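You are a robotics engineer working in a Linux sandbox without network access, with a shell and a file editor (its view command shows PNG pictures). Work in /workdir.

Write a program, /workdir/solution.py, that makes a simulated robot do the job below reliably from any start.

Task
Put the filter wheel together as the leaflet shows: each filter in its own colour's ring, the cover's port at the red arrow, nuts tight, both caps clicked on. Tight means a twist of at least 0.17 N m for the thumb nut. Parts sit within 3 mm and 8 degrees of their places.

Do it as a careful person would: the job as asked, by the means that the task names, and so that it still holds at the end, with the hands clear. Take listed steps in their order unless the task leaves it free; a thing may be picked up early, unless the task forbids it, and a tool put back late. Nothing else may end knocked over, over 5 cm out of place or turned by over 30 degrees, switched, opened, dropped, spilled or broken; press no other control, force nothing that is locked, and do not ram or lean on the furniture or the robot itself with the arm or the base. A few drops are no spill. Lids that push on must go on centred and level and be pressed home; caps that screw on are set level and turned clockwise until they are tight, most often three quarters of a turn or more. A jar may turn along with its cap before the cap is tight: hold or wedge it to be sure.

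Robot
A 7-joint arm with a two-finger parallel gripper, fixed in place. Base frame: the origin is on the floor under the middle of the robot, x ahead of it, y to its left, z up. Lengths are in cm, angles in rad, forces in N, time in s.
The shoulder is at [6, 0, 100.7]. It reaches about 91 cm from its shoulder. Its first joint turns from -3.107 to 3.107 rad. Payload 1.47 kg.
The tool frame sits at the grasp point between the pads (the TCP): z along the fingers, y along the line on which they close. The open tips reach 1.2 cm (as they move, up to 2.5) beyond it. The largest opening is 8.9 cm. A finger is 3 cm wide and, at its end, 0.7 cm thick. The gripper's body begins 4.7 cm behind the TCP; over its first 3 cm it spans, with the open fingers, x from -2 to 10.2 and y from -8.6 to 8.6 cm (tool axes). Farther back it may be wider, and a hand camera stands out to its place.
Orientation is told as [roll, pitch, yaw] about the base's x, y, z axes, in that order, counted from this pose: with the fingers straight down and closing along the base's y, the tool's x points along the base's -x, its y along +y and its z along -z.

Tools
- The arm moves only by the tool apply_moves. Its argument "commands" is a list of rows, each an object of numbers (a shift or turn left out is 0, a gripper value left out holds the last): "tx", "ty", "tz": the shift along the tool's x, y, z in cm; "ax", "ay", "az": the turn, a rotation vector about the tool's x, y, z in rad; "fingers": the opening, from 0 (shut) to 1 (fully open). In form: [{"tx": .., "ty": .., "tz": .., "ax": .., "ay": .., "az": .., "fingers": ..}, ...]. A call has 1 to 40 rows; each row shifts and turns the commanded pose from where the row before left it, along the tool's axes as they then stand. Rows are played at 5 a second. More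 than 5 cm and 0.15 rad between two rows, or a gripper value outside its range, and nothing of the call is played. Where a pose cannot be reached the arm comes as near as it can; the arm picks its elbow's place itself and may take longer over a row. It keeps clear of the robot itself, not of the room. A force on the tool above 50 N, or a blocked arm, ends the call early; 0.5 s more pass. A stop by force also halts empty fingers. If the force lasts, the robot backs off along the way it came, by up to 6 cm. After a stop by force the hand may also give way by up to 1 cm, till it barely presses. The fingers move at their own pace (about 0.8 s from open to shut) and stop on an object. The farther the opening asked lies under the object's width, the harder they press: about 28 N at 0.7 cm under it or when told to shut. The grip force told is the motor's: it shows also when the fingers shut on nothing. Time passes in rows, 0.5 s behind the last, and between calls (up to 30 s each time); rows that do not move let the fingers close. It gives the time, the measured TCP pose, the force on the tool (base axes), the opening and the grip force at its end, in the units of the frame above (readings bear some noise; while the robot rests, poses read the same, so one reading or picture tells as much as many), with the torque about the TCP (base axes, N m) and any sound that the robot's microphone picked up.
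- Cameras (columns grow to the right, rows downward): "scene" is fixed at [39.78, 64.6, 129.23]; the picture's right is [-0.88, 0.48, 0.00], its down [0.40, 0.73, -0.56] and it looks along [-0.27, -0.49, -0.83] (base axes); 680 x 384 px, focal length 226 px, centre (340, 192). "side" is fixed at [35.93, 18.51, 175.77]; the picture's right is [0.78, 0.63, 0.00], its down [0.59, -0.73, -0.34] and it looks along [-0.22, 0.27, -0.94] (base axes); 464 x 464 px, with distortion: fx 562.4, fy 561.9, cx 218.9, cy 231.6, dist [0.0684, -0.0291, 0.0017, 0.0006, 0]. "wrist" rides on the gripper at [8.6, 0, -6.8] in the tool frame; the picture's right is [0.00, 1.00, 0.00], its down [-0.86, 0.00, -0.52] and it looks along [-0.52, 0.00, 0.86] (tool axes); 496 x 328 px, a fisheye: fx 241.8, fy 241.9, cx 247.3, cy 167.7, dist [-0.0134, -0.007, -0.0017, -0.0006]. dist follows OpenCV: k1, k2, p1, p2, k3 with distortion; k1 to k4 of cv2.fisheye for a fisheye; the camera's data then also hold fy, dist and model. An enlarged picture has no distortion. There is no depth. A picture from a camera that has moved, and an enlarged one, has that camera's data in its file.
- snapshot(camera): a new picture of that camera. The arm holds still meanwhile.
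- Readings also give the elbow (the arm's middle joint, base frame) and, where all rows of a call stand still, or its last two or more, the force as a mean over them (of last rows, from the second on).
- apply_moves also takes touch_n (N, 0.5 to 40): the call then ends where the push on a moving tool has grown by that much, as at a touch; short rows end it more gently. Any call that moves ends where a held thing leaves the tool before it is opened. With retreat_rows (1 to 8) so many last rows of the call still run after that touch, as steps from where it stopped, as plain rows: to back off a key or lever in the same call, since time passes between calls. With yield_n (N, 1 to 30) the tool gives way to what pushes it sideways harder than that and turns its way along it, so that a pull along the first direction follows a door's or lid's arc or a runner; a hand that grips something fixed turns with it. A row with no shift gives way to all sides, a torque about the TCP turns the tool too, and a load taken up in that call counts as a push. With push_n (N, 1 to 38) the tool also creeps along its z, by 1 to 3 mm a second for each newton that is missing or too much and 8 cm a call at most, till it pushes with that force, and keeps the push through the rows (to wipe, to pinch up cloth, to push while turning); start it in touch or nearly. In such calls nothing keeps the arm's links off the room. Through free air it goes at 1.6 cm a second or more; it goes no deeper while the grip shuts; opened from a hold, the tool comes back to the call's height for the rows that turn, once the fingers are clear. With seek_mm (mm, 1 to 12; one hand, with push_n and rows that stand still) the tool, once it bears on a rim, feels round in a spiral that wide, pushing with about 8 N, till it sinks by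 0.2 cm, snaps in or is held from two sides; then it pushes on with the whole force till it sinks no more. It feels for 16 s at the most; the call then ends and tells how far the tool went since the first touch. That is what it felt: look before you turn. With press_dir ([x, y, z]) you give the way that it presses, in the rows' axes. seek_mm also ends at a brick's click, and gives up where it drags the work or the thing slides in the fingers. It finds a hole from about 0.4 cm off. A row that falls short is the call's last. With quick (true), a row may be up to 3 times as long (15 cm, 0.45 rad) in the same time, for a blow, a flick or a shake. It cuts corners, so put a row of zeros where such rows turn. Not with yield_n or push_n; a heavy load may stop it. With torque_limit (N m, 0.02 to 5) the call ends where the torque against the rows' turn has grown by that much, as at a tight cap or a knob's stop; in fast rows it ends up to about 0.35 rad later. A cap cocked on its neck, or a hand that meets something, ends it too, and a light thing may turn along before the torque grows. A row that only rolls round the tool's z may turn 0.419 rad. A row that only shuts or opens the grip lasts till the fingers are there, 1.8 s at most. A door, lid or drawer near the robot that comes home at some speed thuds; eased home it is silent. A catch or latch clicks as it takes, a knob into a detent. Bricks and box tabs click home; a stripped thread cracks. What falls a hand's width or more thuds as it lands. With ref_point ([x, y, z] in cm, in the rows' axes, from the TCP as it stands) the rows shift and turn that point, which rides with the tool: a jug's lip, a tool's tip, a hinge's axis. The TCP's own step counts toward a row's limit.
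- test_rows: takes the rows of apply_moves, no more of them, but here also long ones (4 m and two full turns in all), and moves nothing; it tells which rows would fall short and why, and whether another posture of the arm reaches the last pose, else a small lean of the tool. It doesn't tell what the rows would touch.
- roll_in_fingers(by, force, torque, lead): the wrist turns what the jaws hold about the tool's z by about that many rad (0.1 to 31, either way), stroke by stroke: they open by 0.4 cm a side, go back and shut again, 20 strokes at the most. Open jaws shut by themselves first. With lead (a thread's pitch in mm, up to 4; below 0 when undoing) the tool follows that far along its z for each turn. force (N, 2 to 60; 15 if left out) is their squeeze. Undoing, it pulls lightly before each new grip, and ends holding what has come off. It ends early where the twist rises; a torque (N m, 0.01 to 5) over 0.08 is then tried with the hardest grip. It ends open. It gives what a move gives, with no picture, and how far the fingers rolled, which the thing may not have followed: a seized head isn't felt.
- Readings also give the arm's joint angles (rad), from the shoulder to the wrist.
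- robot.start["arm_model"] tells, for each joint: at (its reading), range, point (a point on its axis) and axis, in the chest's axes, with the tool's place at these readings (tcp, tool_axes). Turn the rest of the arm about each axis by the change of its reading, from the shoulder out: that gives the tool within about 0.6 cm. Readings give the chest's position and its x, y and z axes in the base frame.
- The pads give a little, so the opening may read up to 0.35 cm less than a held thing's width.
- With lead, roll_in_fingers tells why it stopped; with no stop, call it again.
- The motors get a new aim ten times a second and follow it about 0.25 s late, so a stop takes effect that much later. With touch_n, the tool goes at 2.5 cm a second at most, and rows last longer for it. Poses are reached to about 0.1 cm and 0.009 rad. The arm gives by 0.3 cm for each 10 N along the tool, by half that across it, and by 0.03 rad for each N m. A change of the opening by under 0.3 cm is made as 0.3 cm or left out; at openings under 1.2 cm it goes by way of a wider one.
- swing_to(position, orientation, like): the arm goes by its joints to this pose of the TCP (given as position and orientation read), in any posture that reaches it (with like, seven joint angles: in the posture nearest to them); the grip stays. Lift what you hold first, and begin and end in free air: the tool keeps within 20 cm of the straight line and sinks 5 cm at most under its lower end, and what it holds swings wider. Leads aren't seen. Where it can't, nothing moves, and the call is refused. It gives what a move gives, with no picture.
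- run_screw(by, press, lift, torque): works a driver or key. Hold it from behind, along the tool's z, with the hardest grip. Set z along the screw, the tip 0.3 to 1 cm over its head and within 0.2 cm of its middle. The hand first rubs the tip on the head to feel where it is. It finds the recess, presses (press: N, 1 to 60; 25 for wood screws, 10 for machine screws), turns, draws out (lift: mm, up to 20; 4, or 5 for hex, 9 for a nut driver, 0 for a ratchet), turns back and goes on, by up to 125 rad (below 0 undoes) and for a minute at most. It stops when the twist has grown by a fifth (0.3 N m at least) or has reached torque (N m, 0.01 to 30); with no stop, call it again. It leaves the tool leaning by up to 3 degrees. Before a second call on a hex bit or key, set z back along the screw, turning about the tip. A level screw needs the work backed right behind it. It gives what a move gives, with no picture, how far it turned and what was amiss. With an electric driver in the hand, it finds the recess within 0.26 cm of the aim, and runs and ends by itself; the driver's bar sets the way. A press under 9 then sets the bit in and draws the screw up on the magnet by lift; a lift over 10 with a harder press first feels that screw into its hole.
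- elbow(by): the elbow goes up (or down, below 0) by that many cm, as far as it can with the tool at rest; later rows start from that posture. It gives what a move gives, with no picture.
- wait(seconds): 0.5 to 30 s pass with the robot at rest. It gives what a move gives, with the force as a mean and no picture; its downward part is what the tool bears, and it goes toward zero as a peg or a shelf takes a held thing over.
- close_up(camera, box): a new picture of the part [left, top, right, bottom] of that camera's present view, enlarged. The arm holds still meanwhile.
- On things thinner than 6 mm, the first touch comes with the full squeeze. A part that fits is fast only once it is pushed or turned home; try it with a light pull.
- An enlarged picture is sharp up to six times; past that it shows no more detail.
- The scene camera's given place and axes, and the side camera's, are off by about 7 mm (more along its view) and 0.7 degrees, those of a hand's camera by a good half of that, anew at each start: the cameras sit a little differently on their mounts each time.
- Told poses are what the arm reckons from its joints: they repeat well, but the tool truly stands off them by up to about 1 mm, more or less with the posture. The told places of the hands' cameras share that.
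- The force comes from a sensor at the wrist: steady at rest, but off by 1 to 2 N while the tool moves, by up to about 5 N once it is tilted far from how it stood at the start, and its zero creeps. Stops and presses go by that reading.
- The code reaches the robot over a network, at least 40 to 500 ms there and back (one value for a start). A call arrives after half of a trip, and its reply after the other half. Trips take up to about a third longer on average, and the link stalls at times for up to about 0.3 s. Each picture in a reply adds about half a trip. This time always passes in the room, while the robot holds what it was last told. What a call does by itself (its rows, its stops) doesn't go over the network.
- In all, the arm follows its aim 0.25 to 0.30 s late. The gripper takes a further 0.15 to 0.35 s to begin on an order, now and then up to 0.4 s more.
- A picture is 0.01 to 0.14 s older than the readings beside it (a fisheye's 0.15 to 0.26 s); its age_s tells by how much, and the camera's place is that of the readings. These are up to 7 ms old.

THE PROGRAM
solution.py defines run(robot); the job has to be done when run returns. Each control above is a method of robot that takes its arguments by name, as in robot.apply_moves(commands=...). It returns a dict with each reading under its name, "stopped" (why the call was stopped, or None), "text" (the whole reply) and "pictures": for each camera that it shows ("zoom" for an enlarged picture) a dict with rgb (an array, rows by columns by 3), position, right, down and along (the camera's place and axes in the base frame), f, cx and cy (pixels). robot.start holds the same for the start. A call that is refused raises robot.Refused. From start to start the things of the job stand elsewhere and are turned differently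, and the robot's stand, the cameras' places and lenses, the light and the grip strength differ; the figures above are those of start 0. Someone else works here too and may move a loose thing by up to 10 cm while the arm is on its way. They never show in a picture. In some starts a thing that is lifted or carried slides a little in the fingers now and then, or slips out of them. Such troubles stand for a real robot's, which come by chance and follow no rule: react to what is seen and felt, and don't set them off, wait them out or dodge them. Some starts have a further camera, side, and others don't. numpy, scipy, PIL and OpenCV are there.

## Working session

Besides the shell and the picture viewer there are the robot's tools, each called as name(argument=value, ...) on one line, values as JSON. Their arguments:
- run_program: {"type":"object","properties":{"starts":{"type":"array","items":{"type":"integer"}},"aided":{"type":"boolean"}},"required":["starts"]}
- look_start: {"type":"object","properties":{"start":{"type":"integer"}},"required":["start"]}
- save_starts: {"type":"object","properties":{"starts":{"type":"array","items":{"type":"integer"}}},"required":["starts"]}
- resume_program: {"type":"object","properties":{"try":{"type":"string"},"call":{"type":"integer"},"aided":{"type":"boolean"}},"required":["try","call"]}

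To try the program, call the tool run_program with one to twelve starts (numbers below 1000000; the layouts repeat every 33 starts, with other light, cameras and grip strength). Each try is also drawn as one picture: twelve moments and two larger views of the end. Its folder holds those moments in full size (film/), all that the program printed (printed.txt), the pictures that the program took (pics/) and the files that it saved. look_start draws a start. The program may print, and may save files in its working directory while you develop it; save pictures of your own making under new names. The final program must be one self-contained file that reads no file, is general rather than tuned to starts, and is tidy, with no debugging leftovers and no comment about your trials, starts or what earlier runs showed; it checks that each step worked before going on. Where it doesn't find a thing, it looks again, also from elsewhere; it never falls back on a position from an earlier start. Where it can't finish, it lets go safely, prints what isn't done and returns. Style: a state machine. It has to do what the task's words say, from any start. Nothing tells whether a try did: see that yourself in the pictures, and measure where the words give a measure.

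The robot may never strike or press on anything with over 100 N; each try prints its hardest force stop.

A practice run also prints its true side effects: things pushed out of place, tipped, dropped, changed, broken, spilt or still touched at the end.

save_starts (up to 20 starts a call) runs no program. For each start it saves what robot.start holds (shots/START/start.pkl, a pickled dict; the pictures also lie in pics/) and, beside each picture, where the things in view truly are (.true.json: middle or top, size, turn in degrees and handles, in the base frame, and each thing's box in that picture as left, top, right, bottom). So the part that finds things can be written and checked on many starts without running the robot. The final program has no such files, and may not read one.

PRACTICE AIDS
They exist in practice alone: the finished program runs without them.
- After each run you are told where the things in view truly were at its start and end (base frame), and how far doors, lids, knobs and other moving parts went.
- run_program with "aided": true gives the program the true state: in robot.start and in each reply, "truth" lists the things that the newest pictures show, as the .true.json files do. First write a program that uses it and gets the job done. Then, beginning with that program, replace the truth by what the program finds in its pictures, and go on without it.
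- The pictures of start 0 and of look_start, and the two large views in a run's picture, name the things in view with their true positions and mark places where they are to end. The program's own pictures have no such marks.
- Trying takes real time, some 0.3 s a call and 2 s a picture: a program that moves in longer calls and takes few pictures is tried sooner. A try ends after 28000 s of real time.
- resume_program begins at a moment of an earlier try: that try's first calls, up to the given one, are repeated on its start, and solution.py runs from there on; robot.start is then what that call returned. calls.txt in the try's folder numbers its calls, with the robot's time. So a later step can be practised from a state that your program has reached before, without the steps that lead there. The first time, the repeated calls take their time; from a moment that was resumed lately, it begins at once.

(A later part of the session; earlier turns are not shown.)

```bash
cd /workdir && cat src/00_head.py src/10_geometry.py src/20_parts.py
```

```text
"""Puts a filter wheel together as its leaflet shows.

The order is: the disc onto the shaft and the drive pin, the shaft cap, each filter into the ring of its colour,
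the cover with its port at the red arrow, the two thumb nuts, and the dust cap.

Things are found and measured by fitting the edges of their shapes to pictures from the hand's camera, which is
first calibrated on the fingers and on the disc. `Job` is the state machine. For each part it goes through

    APPROACH -> GRASP -> CARRY -> ALIGN -> INSERT -> CHECK -> FINISH_STEP

with PRESS for a cap and START_NUT and TIGHTEN for a nut. Trouble in any state leads to RECOVER, and a part that
is not where it was leads to SEARCH. Lengths are in cm, angles in rad and forces in N.
"""

import copy
import enum
import itertools

import cv2
import numpy as np
from scipy.optimize import linear_sum_assignment
from scipy.spatial.transform import Rotation

UP = np.array([0.0, 0.0, 1.0])
FINGERS_DOWN = np.diag([-1.0, 1.0, -1.0])


# ------------------------------------------------------------------ geometry

def turn(vector):
    return cv2.Rodrigues(np.asarray(vector, float))[0]


def turn_of(matrix):
    return Rotation.from_matrix(matrix).as_rotvec()


def unit(v):
    return v / np.maximum(np.linalg.norm(v, axis=-1, keepdims=True), 1e-12)


def wrap(angle):
    return (angle + np.pi) % (2 * np.pi) - np.pi


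def heading(angle):
    return np.stack([np.cos(angle), np.sin(angle), np.zeros_like(angle, float)], -1)


class Pose:
    """A place p and a turn R; `a @ b` chains poses and `a(points)` carries points out of a's frame."""

    def __init__(self, p=(0, 0, 0), R=None):
        self.p = np.array(p, float)
        self.R = np.eye(3) if R is None else np.array(R, float)

    def __call__(self, points):
        return np.asarray(points, float) @ self.R.T + self.p

    def __matmul__(self, other):
        return Pose(self(other.p), self.R @ other.R)

    @property
    def inv(self):
        return Pose(-self.p @ self.R, self.R.T)

    @property
    def yaw(self):
        return np.arctan2(self.R[1, 0], self.R[0, 0])

    @property
    def tilt(self):
        return np.arccos(np.clip(self.R[2, 2], -1, 1))

    def shifted(self, by):
        return Pose(self.p + by, self.R)

    def raised(self, by):
        return self.shifted(by * UP)

    def at_height(self, z):
        return self.raised(z - self.p[2])

    def level_with(self, other, axis):
        """This pose, shifted along the axis as far as the other one lies that way."""
        return self.shifted(axis * ((other.p - self.p) @ axis))


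def upright(p, yaw=0.0):
    return Pose(p, turn(yaw * UP))


def hand_down(p, yaw, lean=0.0):
    """The tool at p, fingers down. The camera stands out towards yaw + pi, and a lean points the fingers that way."""
    return Pose(p, turn(yaw * UP) @ FINGERS_DOWN @ turn([0, lean, 0]))


def hand_yaw(tool):
    return np.arctan2(-tool.R[0, 1], tool.R[1, 1])


class Cylinder:
    """An upright solid in a part's frame."""

    def __init__(self, radius, low, high, x=0.0, y=0.0):
        self.radius, self.low, self.high, self.xy = radius, low, high, np.array([x, y])

    def distance(self, points):
        side = np.linalg.norm(points[..., :2] - self.xy, axis=-1) - self.radius
        ends = np.maximum(self.low - points[..., 2], points[..., 2] - self.high)
        return np.where(np.minimum(side, ends) > 0, np.hypot(side, ends), np.maximum(side, ends))

    def hides(self, points, eye, margin):
        ray, start = eye - points, points[:, :2] - self.xy
        a, b = (np.array([[self.low - margin], [self.high + margin]]) - points[:, 2]) / (ray[:, 2] + 1e-9)
        first, last = np.clip(np.minimum(a, b), 0, 1), np.clip(np.maximum(a, b), 0, 1)
        nearest = np.clip(-(start * ray[:, :2]).sum(1) / ((ray[:, :2] ** 2).sum(1) + 1e-9), first, last)
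        return (last > first) & (np.linalg.norm(start + nearest[:, None] * ray[:, :2], axis=1) < self.radius + margin)

    def outline(self):
        ring = self.radius * heading(np.linspace(0, 2 * np.pi, 24, endpoint=False))
        return np.concatenate([ring + [*self.xy, z] for z in (self.low, self.high)])


class Box:
    """A solid with its faces square to its frame's axes."""

    def __init__(self, corner, opposite):
        self.low, self.high = np.minimum(corner, opposite), np.maximum(corner, opposite)

    def distance(self, points):
        out = np.maximum(self.low - points, points - self.high)
        return np.linalg.norm(np.maximum(out, 0), axis=-1) + np.minimum(out.max(-1), 0)

    def hides(self, points, eye, margin):
        ray = eye - points + 1e-9
        a, b = (self.low - margin - points) / ray, (self.high + margin - points) / ray
        return np.maximum(np.minimum(a, b).max(1), 0) < np.minimum(np.maximum(a, b).min(1), 1)

    def outline(self):
        steps = [np.linspace(a, b, n) for a, b, n in zip(self.low, self.high, (5, 5, 3))]
        return np.array(list(itertools.product(*steps)))


class Placed:
    """A solid at a pose."""

    def __init__(self, solid, pose):
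        self.solid, self.pose = solid, pose

    def distance(self, points):
        return self.solid.distance(self.pose.inv(points))

    def hides(self, points, eye, margin):
        return self.solid.hides(self.pose.inv(points), self.pose.inv(eye), margin)

    def outline(self):
        return self.pose(self.solid.outline())


class Shape:
    """A part as the edges that a camera sees of it, and as solids that hide things or stand in the way.

    An edge point is a row of four vectors: its place, its tangent, the step to the other edge of its chamfer
    (the light decides which of the two shows), and for the foot of a wall the direction from which it is seen.
    """

    def __init__(self, *solids):
        self.solids, self.walls, self.rows = list(solids), [], np.zeros((0, 4, 3))

    @staticmethod
    def _rows(points, tangents, chamfer=0.0, outward=0.0):
        return np.stack(np.broadcast_arrays(points, tangents, chamfer, outward), 1)

    def rim(self, radius, z, x=0.0, y=0.0, foot=False, count=None, chamfer=(0.0, 0.0)):
        """A level circle; its chamfer goes so far outwards and upwards."""
        count = count or int(np.clip(36 * radius, 16, 120))
        out = heading((np.arange(count) + 0.3) * 2 * np.pi / count)
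        rows = self._rows(radius * out + [x, y, z], np.cross(UP, out), chamfer[0] * out + chamfer[1] * UP, out * foot)
        self.rows = np.concatenate([self.rows, rows])
        return self

    def line(self, a, b, count=20):
        a, b = np.array(a, float), np.array(b, float)
        points = a + np.linspace(0, 1, count + 2)[1:-1, None] * (b - a)
        self.rows = np.concatenate([self.rows, self._rows(points, unit(b - a))])
        return self

    def wall(self, radius, low, high, x=0.0, y=0.0, count=8):
        """The two outlines of an upright cylinder."""
        self.walls.append((radius, np.linspace(low, high, count + 2)[1:-1], np.array([x, y, 0.0])))
        return self

    def __add__(self, other):
        both = Shape(*self.solids, *other.solids)
        both.walls, both.rows = self.walls + other.walls, np.concatenate([self.rows, other.rows])
        return both

    def at(self, pose):
        """The shape moved to an upright pose."""
        moved = Shape(*(Placed(solid, pose) for solid in self.solids))
        moved.walls = [(radius, heights, pose(foot)) for radius, heights, foot in self.walls]
        moved.rows = self.rows @ pose.R.T + np.outer((1, 0, 0, 0), pose.p)
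        return moved

    @property
    def points(self):
        return self.rows[:, 0]

    def edges(self, eye):
        """The rows of the edge points seen from `eye` (in the part's frame)."""
        outward, below = self.rows[:, 3], eye[2] < self.points[:, 2]
        rows = [self.rows[~outward.any(1) | below | ((unit(eye - self.points) * outward).sum(1) > 0.08)]]
        for radius, heights, foot in self.walls:
            to_eye = eye - foot
            away = np.hypot(*to_eye[:2])
            if away > radius + 0.2 * abs(to_eye[2]):
                for side in (-1, 1):
                    angle = np.arctan2(to_eye[1], to_eye[0]) + side * np.arccos(radius / away)
                    rows.append(self._rows(foot + radius * heading(angle) + heights[:, None] * UP, UP))
        rows = np.concatenate(rows)
        return rows[~self.hides(rows[:, 0], eye, -0.03)]

    def hides(self, points, eye, margin):
        hidden = np.zeros(len(points), bool)
        for solid in self.solids:
            hidden |= solid.hides(points, eye, margin)
        return hidden

    def distance(self, points):
        return np.min([solid.distance(points) for solid in self.solids], axis=0)

    def outline(self):
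        return np.concatenate([solid.outline() for solid in self.solids])


class Tent:
    """The standing leaflet: two leaves that lean together over its x axis."""

    HALF_WIDTH, HALF_DEPTH, HEIGHT = 21.0, 9.65, 26.5

    def distance(self, points):
        slope = unit(np.array([self.HEIGHT, self.HALF_DEPTH]))
        leaf = (np.abs(points[..., 1]) - self.HALF_DEPTH) * slope[0] + points[..., 2] * slope[1]
        leaf, end = np.maximum(leaf, points[..., 2] - self.HEIGHT), np.abs(points[..., 0]) - self.HALF_WIDTH
        return np.where(np.minimum(leaf, end) > 0, np.hypot(leaf, end), np.maximum(leaf, end))

    def hides(self, points, eye, margin):
        return (self.distance(points + np.linspace(0, 1, 12)[:, None, None] * (eye - points)) < margin).any(0)


# --------------------------------------------------------------------- parts
# Every part's frame has its origin in the middle of the face that it rests on.

BASE_TOP, PLATE_TOP, SHAFT_TOP, POST_TOP, STUD_TOP = 4.0, 4.4, 7.3, 7.9, 9.3
POST_X, PIN_RADIUS, RING_RADIUS = 8.5, 2.1, 4.5
DISC_TOP, HUB_TOP, POCKET_FLOOR = 0.74, 1.96, 0.22
COVER_TOP, PORT_TOP = 4.4, 6.2
PORT = np.array([0.0, -RING_RADIUS, 0.0])
SIXTHS = np.arange(6) * np.pi / 3
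RING_ANGLES = SIXTHS + np.pi / 6  # counted from the disc's pin hole


def stud_shape(x):
    return (Shape(Cylinder(0.3, POST_TOP, STUD_TOP - 0.1, x)).rim(0.2, STUD_TOP, x)
            .wall(0.3, STUD_TOP - 0.85, STUD_TOP - 0.1, x))


def shaft_shape():
    return (Shape(Cylinder(0.5, PLATE_TOP, SHAFT_TOP - 0.15)).rim(0.36, SHAFT_TOP, count=24)
            .rim(0.5, SHAFT_TOP - 0.14, count=24).wall(0.5, SHAFT_TOP - 0.85, SHAFT_TOP - 0.15))


def base_shape():
    shape = Shape(Box((-10, -8, 0), (10, 8, BASE_TOP - 0.25)))
    corners = [(10, 8), (-10, 8), (-10, -8), (10, -8)]
    for a, b in zip(corners, corners[1:] + corners[:1]):
        shape.line((*a, BASE_TOP - 0.2), (*b, BASE_TOP - 0.2), 30)
    shape.rim(2.48, PLATE_TOP, count=60).rim(1.5, BASE_TOP + 0.1, *PORT[:2])
    for x in (-POST_X, POST_X):
        post = Shape(Cylinder(0.7, BASE_TOP, POST_TOP, x)).rim(0.7, POST_TOP, x).wall(0.7, BASE_TOP, POST_TOP, x)
        shape = shape + post + stud_shape(x)
    return shape + shaft_shape().wall(0.5, PLATE_TOP, SHAFT_TOP - 0.9)


def disc_shape():
    shape = Shape(Cylinder(6.6, 0, DISC_TOP), Cylinder(1.2, DISC_TOP, HUB_TOP))
    for x, y, _ in RING_RADIUS * heading(RING_ANGLES):
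        shape.rim(1.96, DISC_TOP, x, y, count=40).rim(1.495, DISC_TOP, x, y, count=32)
    shape.rim(0.487, DISC_TOP, PIN_RADIUS).rim(0.28, DISC_TOP, PIN_RADIUS)
    return shape.rim(1.2, HUB_TOP).rim(0.535, HUB_TOP).rim(6.6, DISC_TOP, count=60)


def port_shape():
    x, y, top = *PORT[:2], PORT_TOP - 0.06
    shape = Shape(Cylinder(1.8, COVER_TOP, top, x, y)).rim(1.795, top, x, y, chamfer=(-0.06, 0.06))
    shape.rim(1.25, top, x, y, count=24, chamfer=(0.06, 0.06))
    return shape.rim(1.8, COVER_TOP + 0.02, x, y, foot=True).wall(1.8, COVER_TOP, top, x, y)


def cover_shape():
    ears = Box((-9.7, -1.17, COVER_TOP - 0.4), (9.7, 1.17, COVER_TOP))
    shape = Shape(Cylinder(7.25, 0, COVER_TOP), ears).rim(7.235, COVER_TOP)
    shape.rows = shape.rows[np.abs(shape.points[:, 1]) > 1.3]  # the ears are flush with the top
    for side in (-1, 1):
        shape.rim(0.41, COVER_TOP, side * POST_X, count=24)
        ear = [(side * x, y, COVER_TOP - 0.02) for x, y in ((7.3, -1.19), (9.68, -1.19), (9.68, 1.19), (7.3, 1.19))]
        for a, b in zip(ear, ear[1:]):
            shape.line(a, b, 8)
    return shape + port_shape()


def round_shape(radius, foot, top, chamfer, bore=None):
    shape = Shape(Cylinder(radius, foot, top - chamfer)).rim(radius, foot, foot=True, count=48).wall(radius, foot, top)
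    shape.rim(radius, top - chamfer, count=48, chamfer=(-chamfer, chamfer))
    return shape.rim(bore, top - chamfer, count=40, chamfer=(chamfer, chamfer)) if bore else shape


def nut_shape():
    collar = Shape(Cylinder(0.74, 0.05, 0.4)).rim(0.69, 0, foot=True, count=32, chamfer=(0.05, 0.05))
    return round_shape(1.19, 0.4, 1.4, 0, 0.33) + collar.rim(0.41, 0, count=32)


def cap_shape(radius, mouth, count):
    return round_shape(radius, 0, 1.2, 0.1).rim(mouth, 0, count=count, chamfer=(-0.1, 0.1))


def leaflet_shape():
    shape, (x, y, z) = Shape(Tent()), (Tent.HALF_WIDTH, Tent.HALF_DEPTH, Tent.HEIGHT)
    return shape.line((-x, -y, 0), (x, -y, 0), 40).line((-x, -y, 0), (-x, 0, z)).line((x, -y, 0), (x, 0, z))


def tip_depth(opening):
    """How far the fingertips reach beyond the TCP; the fingers ride on a 5.5 cm parallelogram."""
    return np.sqrt(5.5 ** 2 - (opening / 2 - 0.894) ** 2) - 3.004


def finger_edges(opening):
    """The fingers' outlines as the hand's camera sees them, in the tool's frame."""
    half, tip, shape = opening / 2, tip_depth(opening), Shape()
    for side in (-1, 1):
        pad = [(x, side * half, tip - z) for x, z in ((1.1, 0.244), (-1.1, 0.244), (-1.4, 0.5), (-1.4, 3.0))]
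        shape.line(pad[0], pad[1], 16).line(pad[2], pad[3], 16)
        shape.line((1.405, side * (half + 0.25), tip - 0.1), (1.405, side * (half + 0.6), tip - 0.1), 8)
        shoulder = [(1.156, side * (half + y), tip - z)
                    for y, z in ((0.85, 1.544), (1.15, 1.544), (1.244, 1.7), (1.244, 2.7))]
        shape.line(shoulder[0], shoulder[1], 8).line(shoulder[2], shoulder[3], 10)
    return shape


def hand_shape(opening):
    """The fingers as solids, in the tool's frame."""
    half, tip, solids = opening / 2, tip_depth(opening), []
    for side in (-1, 1):
        solids += [Box((-1.5, side * half, tip - 1.7), (1.5, side * (half + 0.7), tip)),
                   Box((-1.5, side * half, tip - 3.8), (1.5, side * (half + 1.3), tip - 1.6)),
                   Box((-1.9, side * half, -8), (1.9, side * (half + 3.2), tip - 3.7))]
    return Shape(*solids)


def hand_outline(opening):
    reach = max(6.0, opening / 2 + 4.2)
    body = [Box((-2, -reach, -10), (2, reach, -4.7)), Box((-4, -6, -19), (4, 6, -7.7)),
            Box((4, -2.5, -11), (11, 2.5, -4.7)), Box((-5.6, -4, -12), (-4, 4, -8.7)), Cylinder(5.0, -30, -19)]
    return Shape(*hand_shape(opening).solids, *body).outline()


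class Kind:
    """A sort of part: its shape, and the upright cylinder (width, middle) that the fingers take, down to `tips`."""

    def __init__(self, name, shape, width=0.0, tips=0.0, middle=(0, 0, 0), is_round=False):
        self.name, self.shape, self.width, self.is_round = name, shape, width, is_round
        self.grip = np.array(middle) + tips * UP
        self.outline = shape.outline()
        self.radius = np.linalg.norm(self.outline[:, :2], axis=1).max()
        self.height = self.outline[:, 2].max()
        self.core = np.linspace(*np.sort(shape.solids[0].outline()[:, 2])[[0, -1]], 11)[:, None] * UP
        self.middle = self.core.mean(0)
        self.end_for_end = Pose(2 * self.middle, FINGERS_DOWN)


BASE = Kind("base", base_shape())
DISC = Kind("filter disc", disc_shape(), 2.4, DISC_TOP + 0.15)
COVER = Kind("cover", cover_shape(), 3.6, COVER_TOP + 0.2, PORT)
FILTER = Kind("filter", round_shape(1.398, 0, 1.4, 0.05, 1.15).rim(1.15, 0), 2.8, 0.45, is_round=True)
SHAFT_CAP = Kind("shaft cap", cap_shape(1.0, 0.62, 32), 2.0, 0.2, is_round=True)
NUT = Kind("thumb nut", nut_shape(), 2.4, 0.25, is_round=True)
DUST_CAP = Kind("dust cap", cap_shape(2.118, 1.935, 48), 4.24, 0.2, is_round=True)
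LEAFLET = leaflet_shape()
KIT = {BASE: 1, DISC: 1, COVER: 1, FILTER: 6, SHAFT_CAP: 1, NUT: 2, DUST_CAP: 1}
SMALL, CAPS = [kind for kind in KIT if kind.is_round], (SHAFT_CAP, DUST_CAP)
```

```bash
cd /workdir && cat src/30_vision.py
```

```text
# -------------------------------------------------------------------- vision

SHARED_ERROR = 0.25  # neighbouring edge points err alike, so each counts only this much
EDGE_BIAS = 0.008  # cm; light and blur make a part look so much larger or smaller, and so nearer or farther


def camera_pose(picture):
    u, _, vt = np.linalg.svd(np.array([picture["right"], picture["down"], picture["along"]], float).T)
    return Pose(picture["position"], u @ vt)


def to_pixels(lens, rays):
    """Directions in a camera's frame as pixels, for a pinhole or a fisheye."""
    off_axis = np.maximum(np.hypot(rays[..., 0], rays[..., 1]), 1e-9)
    if lens.get("model") == "fisheye":
        angle = np.arctan2(off_axis, rays[..., 2])
        spread = angle * np.polyval([*lens["dist"][::-1], 1], np.minimum(angle, 1.5) ** 2) / off_axis
    else:
        spread = 1 / np.maximum(rays[..., 2], 1e-3)
    return rays[..., :2] * spread[..., None] * [lens["f"], lens.get("fy", lens["f"])] + [lens["cx"], lens["cy"]]


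def to_rays(lens, pixels):
    flat = (pixels - [lens["cx"], lens["cy"]]) / [lens["f"], lens.get("fy", lens["f"])]
    if lens.get("model") != "fisheye":
        return unit(np.c_[flat, np.ones(len(flat))])
    angle = bent = np.linalg.norm(flat, axis=1)
    for _ in range(4):
        angle = bent / np.polyval([*lens["dist"][::-1], 1], angle ** 2)
    return np.c_[unit(flat) * np.sin(angle)[:, None], np.cos(angle)]


class View:
    """A picture of the hand's camera, the tool's pose at that moment, and what is known to block the sight."""

    def __init__(self, picture, tool, mount, blockers):
        self.lens, self.tool, self.mount, self.blockers = picture, tool, mount, blockers
        self.image = cv2.GaussianBlur(picture["rgb"].astype(np.float32), (0, 0), 1.0)
        self.size = np.array(self.image.shape[1::-1])
        noise = np.median(np.linalg.norm(self.image[::3, 2:] - self.image[::3, :-2], axis=2)) / 2
        self.faintest = np.clip(3.2 * noise, 1.2, 4.0)  # a weaker slope than this may be mere noise

    @property
    def camera(self):
        return self.tool @ self.mount

    def behind(self, blockers):
        """The same view, with more things in the way."""
        view = copy.copy(self)
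        view.blockers = self.blockers + list(blockers)
        return view

    def within(self, frame):
        """The same view, told in the frame of that pose."""
        view = copy.copy(self)
        view.tool, view.blockers = frame.inv @ self.tool, [(shape, frame.inv @ pose) for shape, pose in self.blockers]
        return view

    def pixels(self, points):
        return to_pixels(self.lens, self.camera.inv(points))

    def sees(self, points):
        pixels = self.pixels(points)
        seen = ((pixels > 3) & (pixels < self.size - 4)).all(1) & (unit(self.camera.inv(points))[:, 2] > 0.55)
        for shape, pose in self.blockers:
            seen &= ~shape.hides(pose.inv(points), pose.inv(self.camera.p), 0.05)
        return seen

    def sample(self, pixels):
        grid = pixels.astype(np.float32)
        return cv2.remap(self.image, grid[..., 0], grid[..., 1], cv2.INTER_CUBIC, borderMode=cv2.BORDER_REPLICATE)

    def colours(self, points):
        """The colours of those points that are in sight."""
        points = points[self.sees(points)]
        return self.sample(self.pixels(points[None]))[0] if len(points) else np.zeros((0, 3))

    def match(self, shape, pose, reach):
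        """Seeks the shape's edges within `reach` cm of where `pose` puts them.

        Gives the points that were matched (part's frame), for each the normal of the plane through the camera
        and the edge found (camera's frame), their weights, and how many points were in sight.
        """
        rows = shape.edges(pose.inv(self.camera.p))
        own, tangents, chamfers, _ = rows[self.sees(pose(rows[:, 0]))].transpose(1, 0, 2)
        if len(own) < 3:
            return np.zeros((0, 3)), np.zeros((0, 3)), np.zeros(0), 0
        pixels = self.pixels(pose(own))
        along = unit(self.pixels(pose(own + 0.01 * tangents)) - pixels)
        across = along[:, ::-1] * [-1, 1]
        grain = np.median(np.linalg.norm(pose(own) - self.camera.p, axis=1)) / self.lens["f"]
        span = int(np.clip(reach / grain, 3, 40))
        steps = np.arange(-span - 1.5, span + 1.6, 0.5)
        lines = pixels[:, None] + steps[:, None] * across[:, None]
        profile = sum(self.sample(lines + side * along[:, None]) for side in (-2, 0, 2)) / 3
        slope = np.linalg.norm(profile[:, 4:] - profile[:, :-4], axis=2) / 2
        before, here, after, steps = slope[:, :-2], slope[:, 1:-1], slope[:, 2:], steps[3:-3]
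        merit = np.sqrt(here) * np.exp(-0.5 * (steps / (0.8 * span)) ** 2) * ((here >= before) & (here > after))
        best = np.arange(len(own)), merit.argmax(1)
        shift = 0.25 * (before[best] - after[best]) / np.minimum(before[best] - 2 * here[best] + after[best], -1e-6)
        found = pixels + (steps[best[1]] + np.clip(shift, -0.5, 0.5))[:, None] * across
        normals = unit(np.cross(to_rays(self.lens, found), to_rays(self.lens, found + along)))
        off = [np.abs(self.misses(points, normals, pose)[0]) for points in (own, own + chamfers)]
        own = own + chamfers * (off[1] < off[0])[:, None]
        good = (merit[best] > 0) & (here[best] > self.faintest)
        weights = here[best] ** 2 / (here[best] ** 2 + 6) / np.hypot(0.008, 0.3 * grain) ** 2
        return own[good], normals[good], weights[good], len(own)

    def misses(self, own, normals, pose):
        """How far each matched point lies off its edge (cm), and the direction in which that is measured."""
        normals = normals @ self.camera.R.T
        return ((pose(own) - self.camera.p) * normals).sum(1), normals

    def plan(self, centre, span, grain):
        """The picture laid onto the level plane through `centre`, `span` cm each way, and where that is in sight."""
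        steps = np.arange(-round(span / grain), round(span / grain) + 1) * grain
        points = centre + np.stack([*np.meshgrid(steps, steps), np.zeros((len(steps),) * 2)], -1)
        shrink = grain * self.lens["f"] / np.linalg.norm(centre - self.camera.p)
        image = cv2.GaussianBlur(self.image, (0, 0), 0.5 * shrink) if shrink > 2 else self.image
        pixels = self.pixels(points).astype(np.float32)
        flat = cv2.remap(image, pixels[..., 0], pixels[..., 1], cv2.INTER_LINEAR, borderMode=cv2.BORDER_REPLICATE)
        coarse = points[::2, ::2]
        seen = self.sees(coarse.reshape(-1, 3)).reshape(coarse.shape[:2]).repeat(2, 0).repeat(2, 1)
        return flat, seen[:len(steps), :len(steps)]

    def edge_plan(self, centre, span, grain):
        """The plan's edge directions as two maps: the cosine and the sine of the doubled angle."""
        flat, seen = self.plan(centre, span, grain)
        dx, dy = (cv2.Sobel(flat, cv2.CV_32F, *order, scale=1 / 8) for order in ((1, 0), (0, 1)))
        xx, yy, xy = (dx * dx).sum(2), (dy * dy).sum(2), (dx * dy).sum(2)
        gain = seen / (xx + yy + (0.04 * flat.mean(2) + 1) ** 2)
        return np.dstack([(yy - xx) * gain, -2 * xy * gain]).astype(np.float32)


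class Fit:
    """A fitted pose with its `count` edge points in sight, of which those that were matched lie off by `misses`.

    `support` is the share of them that the pictures bear out; `score` also weighs how closely they do.
    """

    def __init__(self, pose, misses, count):
        self.pose, self.misses, self.count = pose, misses, count
        self.support = np.sum(np.abs(misses) < 1) / max(count, 20)
        self.score = np.sum(np.exp(-2 * np.square(misses))) / max(count, 20)


def fit(views, shape, pose, slack, reaches=(0.3, 0.2, 0.12, 0.07, 0.05), prior=None, frame=np.eye(3)):
    """Moves a shape onto the edges in the views.

    `slack` tells how far it may stray from `prior` (or the first pose): three shifts and three turns in `frame`.
    """
    prior = prior or pose
    axes = np.kron(np.eye(2), frame)
    stiffness = axes @ np.diag(1 / np.square(np.maximum(slack, 1e-5))) @ axes.T
    for reach in reaches:
        matches = [(view, *view.match(shape, pose, reach)) for view in views]
        for _ in range(4):
            normal = stiffness.copy()
            push = stiffness @ np.r_[prior.p - pose.p, turn_of(prior.R @ pose.R.T)]
            for view, own, normals, weights, _ in matches:
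                miss, direction = view.misses(own, normals, pose)
                weights = SHARED_ERROR * weights / (1 + miss ** 2 / ((0.25 * reach) ** 2 + 1 / weights))
                slopes = np.c_[direction, np.cross(own @ pose.R.T, direction)]
                weighted = slopes.T * weights
                if len(own) > 1:
                    outward = (own - own.mean(0)) @ pose.R.T / np.linalg.norm(own.std(0))
                    swell = EDGE_BIAS * (direction * outward).sum(1)
                    weighted -= np.outer(weighted @ swell, weights * swell) / (1 + weights @ swell ** 2)
                normal += weighted @ slopes
                push -= weighted @ miss
            step = np.linalg.solve(normal, push)
            pose = Pose(pose.p + step[:3], turn(step[3:]) @ pose.R)
    misses, count = [], 0
    for view in views:
        own, normals, _, seen = view.match(shape, pose, 0.15)
        grain = np.linalg.norm(pose.p - view.camera.p) / view.lens["f"]
        misses.extend(view.misses(own, normals, pose)[0] / max(0.035, 0.9 * grain))
        count += seen
    return Fit(pose, misses, count)


def best_fit(views, shape, starts, slack, **options):
    return max((fit(views, shape, start, slack, **options) for start in starts), key=lambda result: result.score)


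def fit_any_way_up(views, kind, middle, floor):
    """Fits a small part that stands, lies or leans at the height `floor`, in the line of sight of `middle`.

    More edges borne out count for more.
    """
    def merit(result):
        return result.score * result.count ** 0.5

    def resting(shift, tip):
        pose = Pose(middle + shift, turn(tip)) @ Pose(-kind.middle)
        return pose.shifted((floor - pose(kind.outline)[:, 2].min()) * ray / ray[2])

    def refined(pose):
        """Each view is judged with a little play of its own, for the arm's error."""
        pose = fit(views, kind.shape, pose, [0.3] * 3 + [0.1] * 3, (0.15, 0.1, 0.07)).pose
        fits = [fit([view], kind.shape, pose, [0.06] * 3 + [0.02] * 3, (0.1, 0.05)) for view in views]
        return Fit(pose, np.concatenate([each.misses for each in fits]), sum(each.count for each in fits))

    ray = np.mean([view.camera.p for view in views], 0) - middle
    twelfths, rise = heading(np.r_[SIXTHS, RING_ANGLES]), 0.5 * (len(views) > 1)
    shifts = [0 * UP, *0.55 * twelfths[:6]]
    starts = [*itertools.product([*shifts, *0.3 * twelfths[6:], *0.85 * twelfths[6:]], [0 * UP, np.pi * twelfths[0]]),
              *itertools.product(shifts, [*np.pi / 2 * twelfths, *0.4 * twelfths[:6], *0.8 * twelfths[6:]])]
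    rough = [fit(views, kind.shape, resting(*start), (0.5, 0.5, rise, 0, 0, 0.2), (0.35, 0.2, 0.12))
             for start in starts]
    return max((refined(result.pose @ end) for result in sorted(rough, key=merit)[-10:]
                for end in (Pose(), kind.end_for_end)), key=merit)


def closed_end_as_top(views, kind, pose):
    """Of the two poses of a cap that shows both its ends, the one whose top is the more even of them."""
    face = np.concatenate([share * kind.radius * heading(np.arange(30.0)) for share in np.arange(0.1, 0.95, 0.1)])
    poses, unevenness = (pose, pose @ kind.end_for_end), []
    for end in (each @ Pose(kind.height * UP) for each in poses):
        view = max(views, key=lambda view: unit(end.inv(view.camera.p))[2])
        colours = view.colours(end(face))
        if unit(end.inv(view.camera.p))[2] < 0.12 or len(colours) < 0.7 * len(face):
            return pose
        unevenness.append(colours.std(0).sum() / colours.mean(0).sum())
    return poses[int(np.argmin(unevenness))]


def peaks(scores, centre, grain, most):
    """The best places in a stack of score maps around `centre`, as (score, place, index of the map)."""
    best, which = np.max(scores, 0), np.argmax(scores, 0)
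    found = []
    for _ in range(most):
        row, column = np.unravel_index(best.argmax(), best.shape)
        offset = np.array([column - best.shape[1] // 2, row - best.shape[0] // 2, 0]) * grain
        found.append((float(best[row, column]), centre + offset, which[row, column]))
        cv2.circle(best, (int(column), int(row)), int(1.8 / grain), -9.0, -1)
    return found


def locate(view, shapes, centre, span, grain, most=1):
    """Searches `span` cm around `centre` for the level edges of any of the shapes; gives peaks."""
    edges = [shape.rows[~shape.rows[:, 3].any(1), :2] for shape in shapes]
    half = int(max(np.abs(rows[:, 0, :2]).max() for rows in edges) / grain) + 2
    heights = np.concatenate(edges)[:, 0, 2]
    bands = [np.round(rows[:, 0, 2] - heights.min()) for rows in edges]
    planes = {band: heights[np.concatenate(bands) == band].mean() for band in np.unique(np.concatenate(bands))}
    plans = {band: view.edge_plan(centre + z * UP, span + half * grain, grain) for band, z in planes.items()}
    scores = []
    for rows, levels in zip(edges, bands):
        column, row = (np.round(rows[:, 0, :2] / grain).astype(int) + half).T
        angles = 2 * np.arctan2(rows[:, 1, 1], rows[:, 1, 0])
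        scores.append(0)
        for band in np.unique(levels):
            stencil = np.zeros((2 * half + 1, 2 * half + 1, 2), np.float32)
            np.add.at(stencil, (row, column), heading(angles)[:, :2] * (levels == band)[:, None] / len(rows))
            scores[-1] += cv2.matchTemplate(plans[band], stencil, cv2.TM_CCORR)
    return peaks(scores, centre, grain, most)


def locate_leaning(view, shape, yaws, centre, most):
    """Searches around `centre` for a shape that may lean any way by up to 45 degrees; gives the likeliest poses."""
    shapes, found = [shape.at(upright((0, 0, 0), yaw)) for yaw in yaws], []
    tips = [0.22 * ring * heading(angle) for ring in range(4) for angle in np.arange(0, 6.2, np.pi / (3 * ring + 0.5))]
    for tip, rise in itertools.product(tips, np.arange(-7.0, 7.1, 2.0)):
        plane = Pose(centre, turn(tip)) @ Pose(rise * UP)
        score, place, index = locate(view.within(plane), shapes, 0 * UP, 11.0, 0.45)[0]
        found.append((score, plane @ upright(place, yaws[index])))
    return [pose for _, pose in sorted(found, key=lambda peak: -peak[0]) if abs(pose.p[2] - centre[2]) < 5.5][:most]


def tint(colours):
    """Colours without their brightness: the direction tells the hue and the length the saturation."""
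    red, green, blue = np.moveaxis(np.asarray(colours, float), -1, 0)
    return np.stack([red - (green + blue) / 2, 0.87 * (green - blue)], -1) / (np.max(colours, -1)[..., None] + 8)


def own_tint(colours):
    """The tint of a painted face, taken from the spots that glare has washed out least."""
    tints = tint(colours)
    strength = np.linalg.norm(tints, axis=1)
    return np.median(tints[strength >= np.median(strength)], axis=0)


def tint_of(views, kind, pose):
    """The tint of a small part, from the faces of it that look towards the camera."""
    out = heading(np.linspace(0, 2 * np.pi, 60))
    ends = 0.91 * kind.radius * out
    points = pose(np.r_[ends + kind.core[0], ends + kind.height * UP, kind.radius * out + kind.middle])
    normals = np.r_[0 * out - UP, 0 * out + UP, out] @ pose.R.T
    facing = [(unit(view.camera.p - points) * normals).sum(1) for view in views]
    colours = np.concatenate([view.colours(points[cos > 0.85 * cos.max()]) for view, cos in zip(views, facing)])
    return own_tint(colours) if len(colours) > 10 else None


def locate_colour(view, colour, radius, centre, span, most):
    """Searches `span` cm around `centre` for spots of that tint and radius which stand out; gives peaks."""
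    grain = 0.2
    flat, seen = view.plan(centre, span, grain)
    around = cv2.medianBlur(flat.astype(np.uint8), 2 * int(2.5 * radius / grain) + 1)
    stands_out = np.minimum(np.linalg.norm(flat - around, axis=2) / (0.4 * around.mean(2) + 5), 1)
    alike = seen * stands_out * np.exp(-np.sum((tint(flat) - colour) ** 2, 2) / 0.1)
    spot, surround = (cv2.GaussianBlur(alike, (0, 0), size * radius / grain) for size in (0.6, 1.6))
    return peaks([spot - surround], centre, grain, most)


def locate_leaflet(views, centre, bench_tint, paper_tint):
    """Seeks the leaflet's foot: bare bench before it and beside its ends, paper behind it. Gives (score, pose)."""
    grain, half, span = 0.5, 54, 55
    contrast, bare = np.linalg.norm(paper_tint - bench_tint), []
    for view in views:
        flat, seen = view.plan(centre, span + half * grain, grain)
        to_paper, to_bench = (np.linalg.norm(tint(flat) - other, axis=2) for other in (paper_tint, bench_tint))
        bare.append(np.where(seen, np.clip(2 * (to_paper - to_bench) / contrast, -1, 1), -9))
    bare = np.max(bare, 0)
    bare = np.where(bare < -1, 0, bare).astype(np.float32)
    steps = np.arange(-half, half + 1) * grain
    cells = np.stack([*np.meshgrid(steps, steps), np.zeros((len(steps),) * 2)], -1)
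    yaws, scores = np.radians(np.arange(0, 360, 2)), []
    for yaw in yaws:
        x, y, _ = np.moveaxis(upright((0, 0, 0), -yaw)(cells), -1, 0)
        beyond = np.abs(x) - Tent.HALF_WIDTH
        before, behind = (beyond < 0) & (y < 0) & (y > -3), (beyond < 0) & (y > 0) & (y < 3)
        beside = (beyond > 0) & (beyond < 3) & (np.abs(y - 1) < 1)
        stencil = before / before.sum() - behind / behind.sum() + 0.6 * beside / beside.sum()
        scores.append(cv2.matchTemplate(bare, stencil.astype(np.float32), cv2.TM_CCORR))
    score, place, index = peaks(scores, centre, grain, 1)[0]
    return score, upright(place, yaws[index]) @ Pose((0, Tent.HALF_DEPTH, 0))


def calibrate_on_fingers(view, opening):
    """Shifts the camera's mount (in place) so that the fingers stand where the view shows them."""
    view.blockers, mount = [], view.mount
    shifts = itertools.product((-0.5, 0, 0.5), (-0.5, 0, 0.5), (-1, 0, 1))
    best = best_fit([view], finger_edges(opening), [view.tool @ Pose(mount.R @ shift) for shift in shifts],
                    (0.8, 0.8, 0.8, 0, 0, 0), reaches=(0.4, 0.25, 0.12, 0.05), prior=view.tool)
    if best.support > 0.7:
        mount.p = mount.p - view.tool.inv(best.pose.p)
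    return best.support > 0.7


def calibrate_on_part(views, shape, poses):
    """Corrects the camera's mount (in place) from views of one resting part and its pose in each; gives the part's fit.

    The wrist turns between the views, which shows its axis. The fingertips' height is kept as it was found before.
    """
    mount, pose = views[0].mount, poses[0]
    first, tips = Pose(mount.p, mount.R), 1.5 * UP
    slack = np.r_[50, 50, 50, 0.004, 0.004, 5, 0.05, 0.05, 0.002, [0.01] * 3]
    arm_error = np.diag(1 / np.square([0.01] * 3 + [0.0004] * 3))
    for reach in (0.1, 0.07, 0.05):
        matches = [view.match(shape, start, reach) for view, start in zip(views, poses)]
        for _ in range(4):
            change = mount @ first.inv
            normal = np.diag(1 / slack ** 2)
            push = normal @ np.r_[0, 0, 0, np.cross(pose.R[:, 2], UP), tips - change(tips), -turn_of(change.R)]
            for view, start, (own, normals, weights, _) in zip(views, poses, matches):
                weights = weights / (1 + view.misses(own, normals, start)[0] ** 2 * weights) * SHARED_ERROR
                miss, direction = view.misses(own, normals, pose)
                camera = np.c_[direction @ view.tool.R, np.cross(pose(own) - view.tool(tips), direction) @ view.tool.R]
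                slopes = np.c_[direction, np.cross(own @ pose.R.T, direction), -camera]
                weighted = camera.T * weights
                shared = np.diag(weights) - weighted.T @ np.linalg.solve(weighted @ camera + arm_error, weighted)
                normal += slopes.T @ shared @ slopes
                push -= slopes.T @ shared @ miss
            step = np.linalg.solve(normal, push)
            pose = Pose(pose.p + step[:3], turn(step[3:6]) @ pose.R)
            before = [view.camera for view in views]
            mount.p, mount.R = tips + step[6:9] + turn(step[9:]) @ (mount.p - tips), turn(step[9:]) @ mount.R
            poses = [view.camera @ old.inv @ start for view, old, start in zip(views, before, poses)]
        poses = [fit([view], shape, start, [1] * 3 + [0.05] * 3, (reach,)).pose for view, start in zip(views, poses)]
    return fit(views, shape, pose, (1, 1, 1, 0.004, 0.004, 0.1), (0.07,))
```

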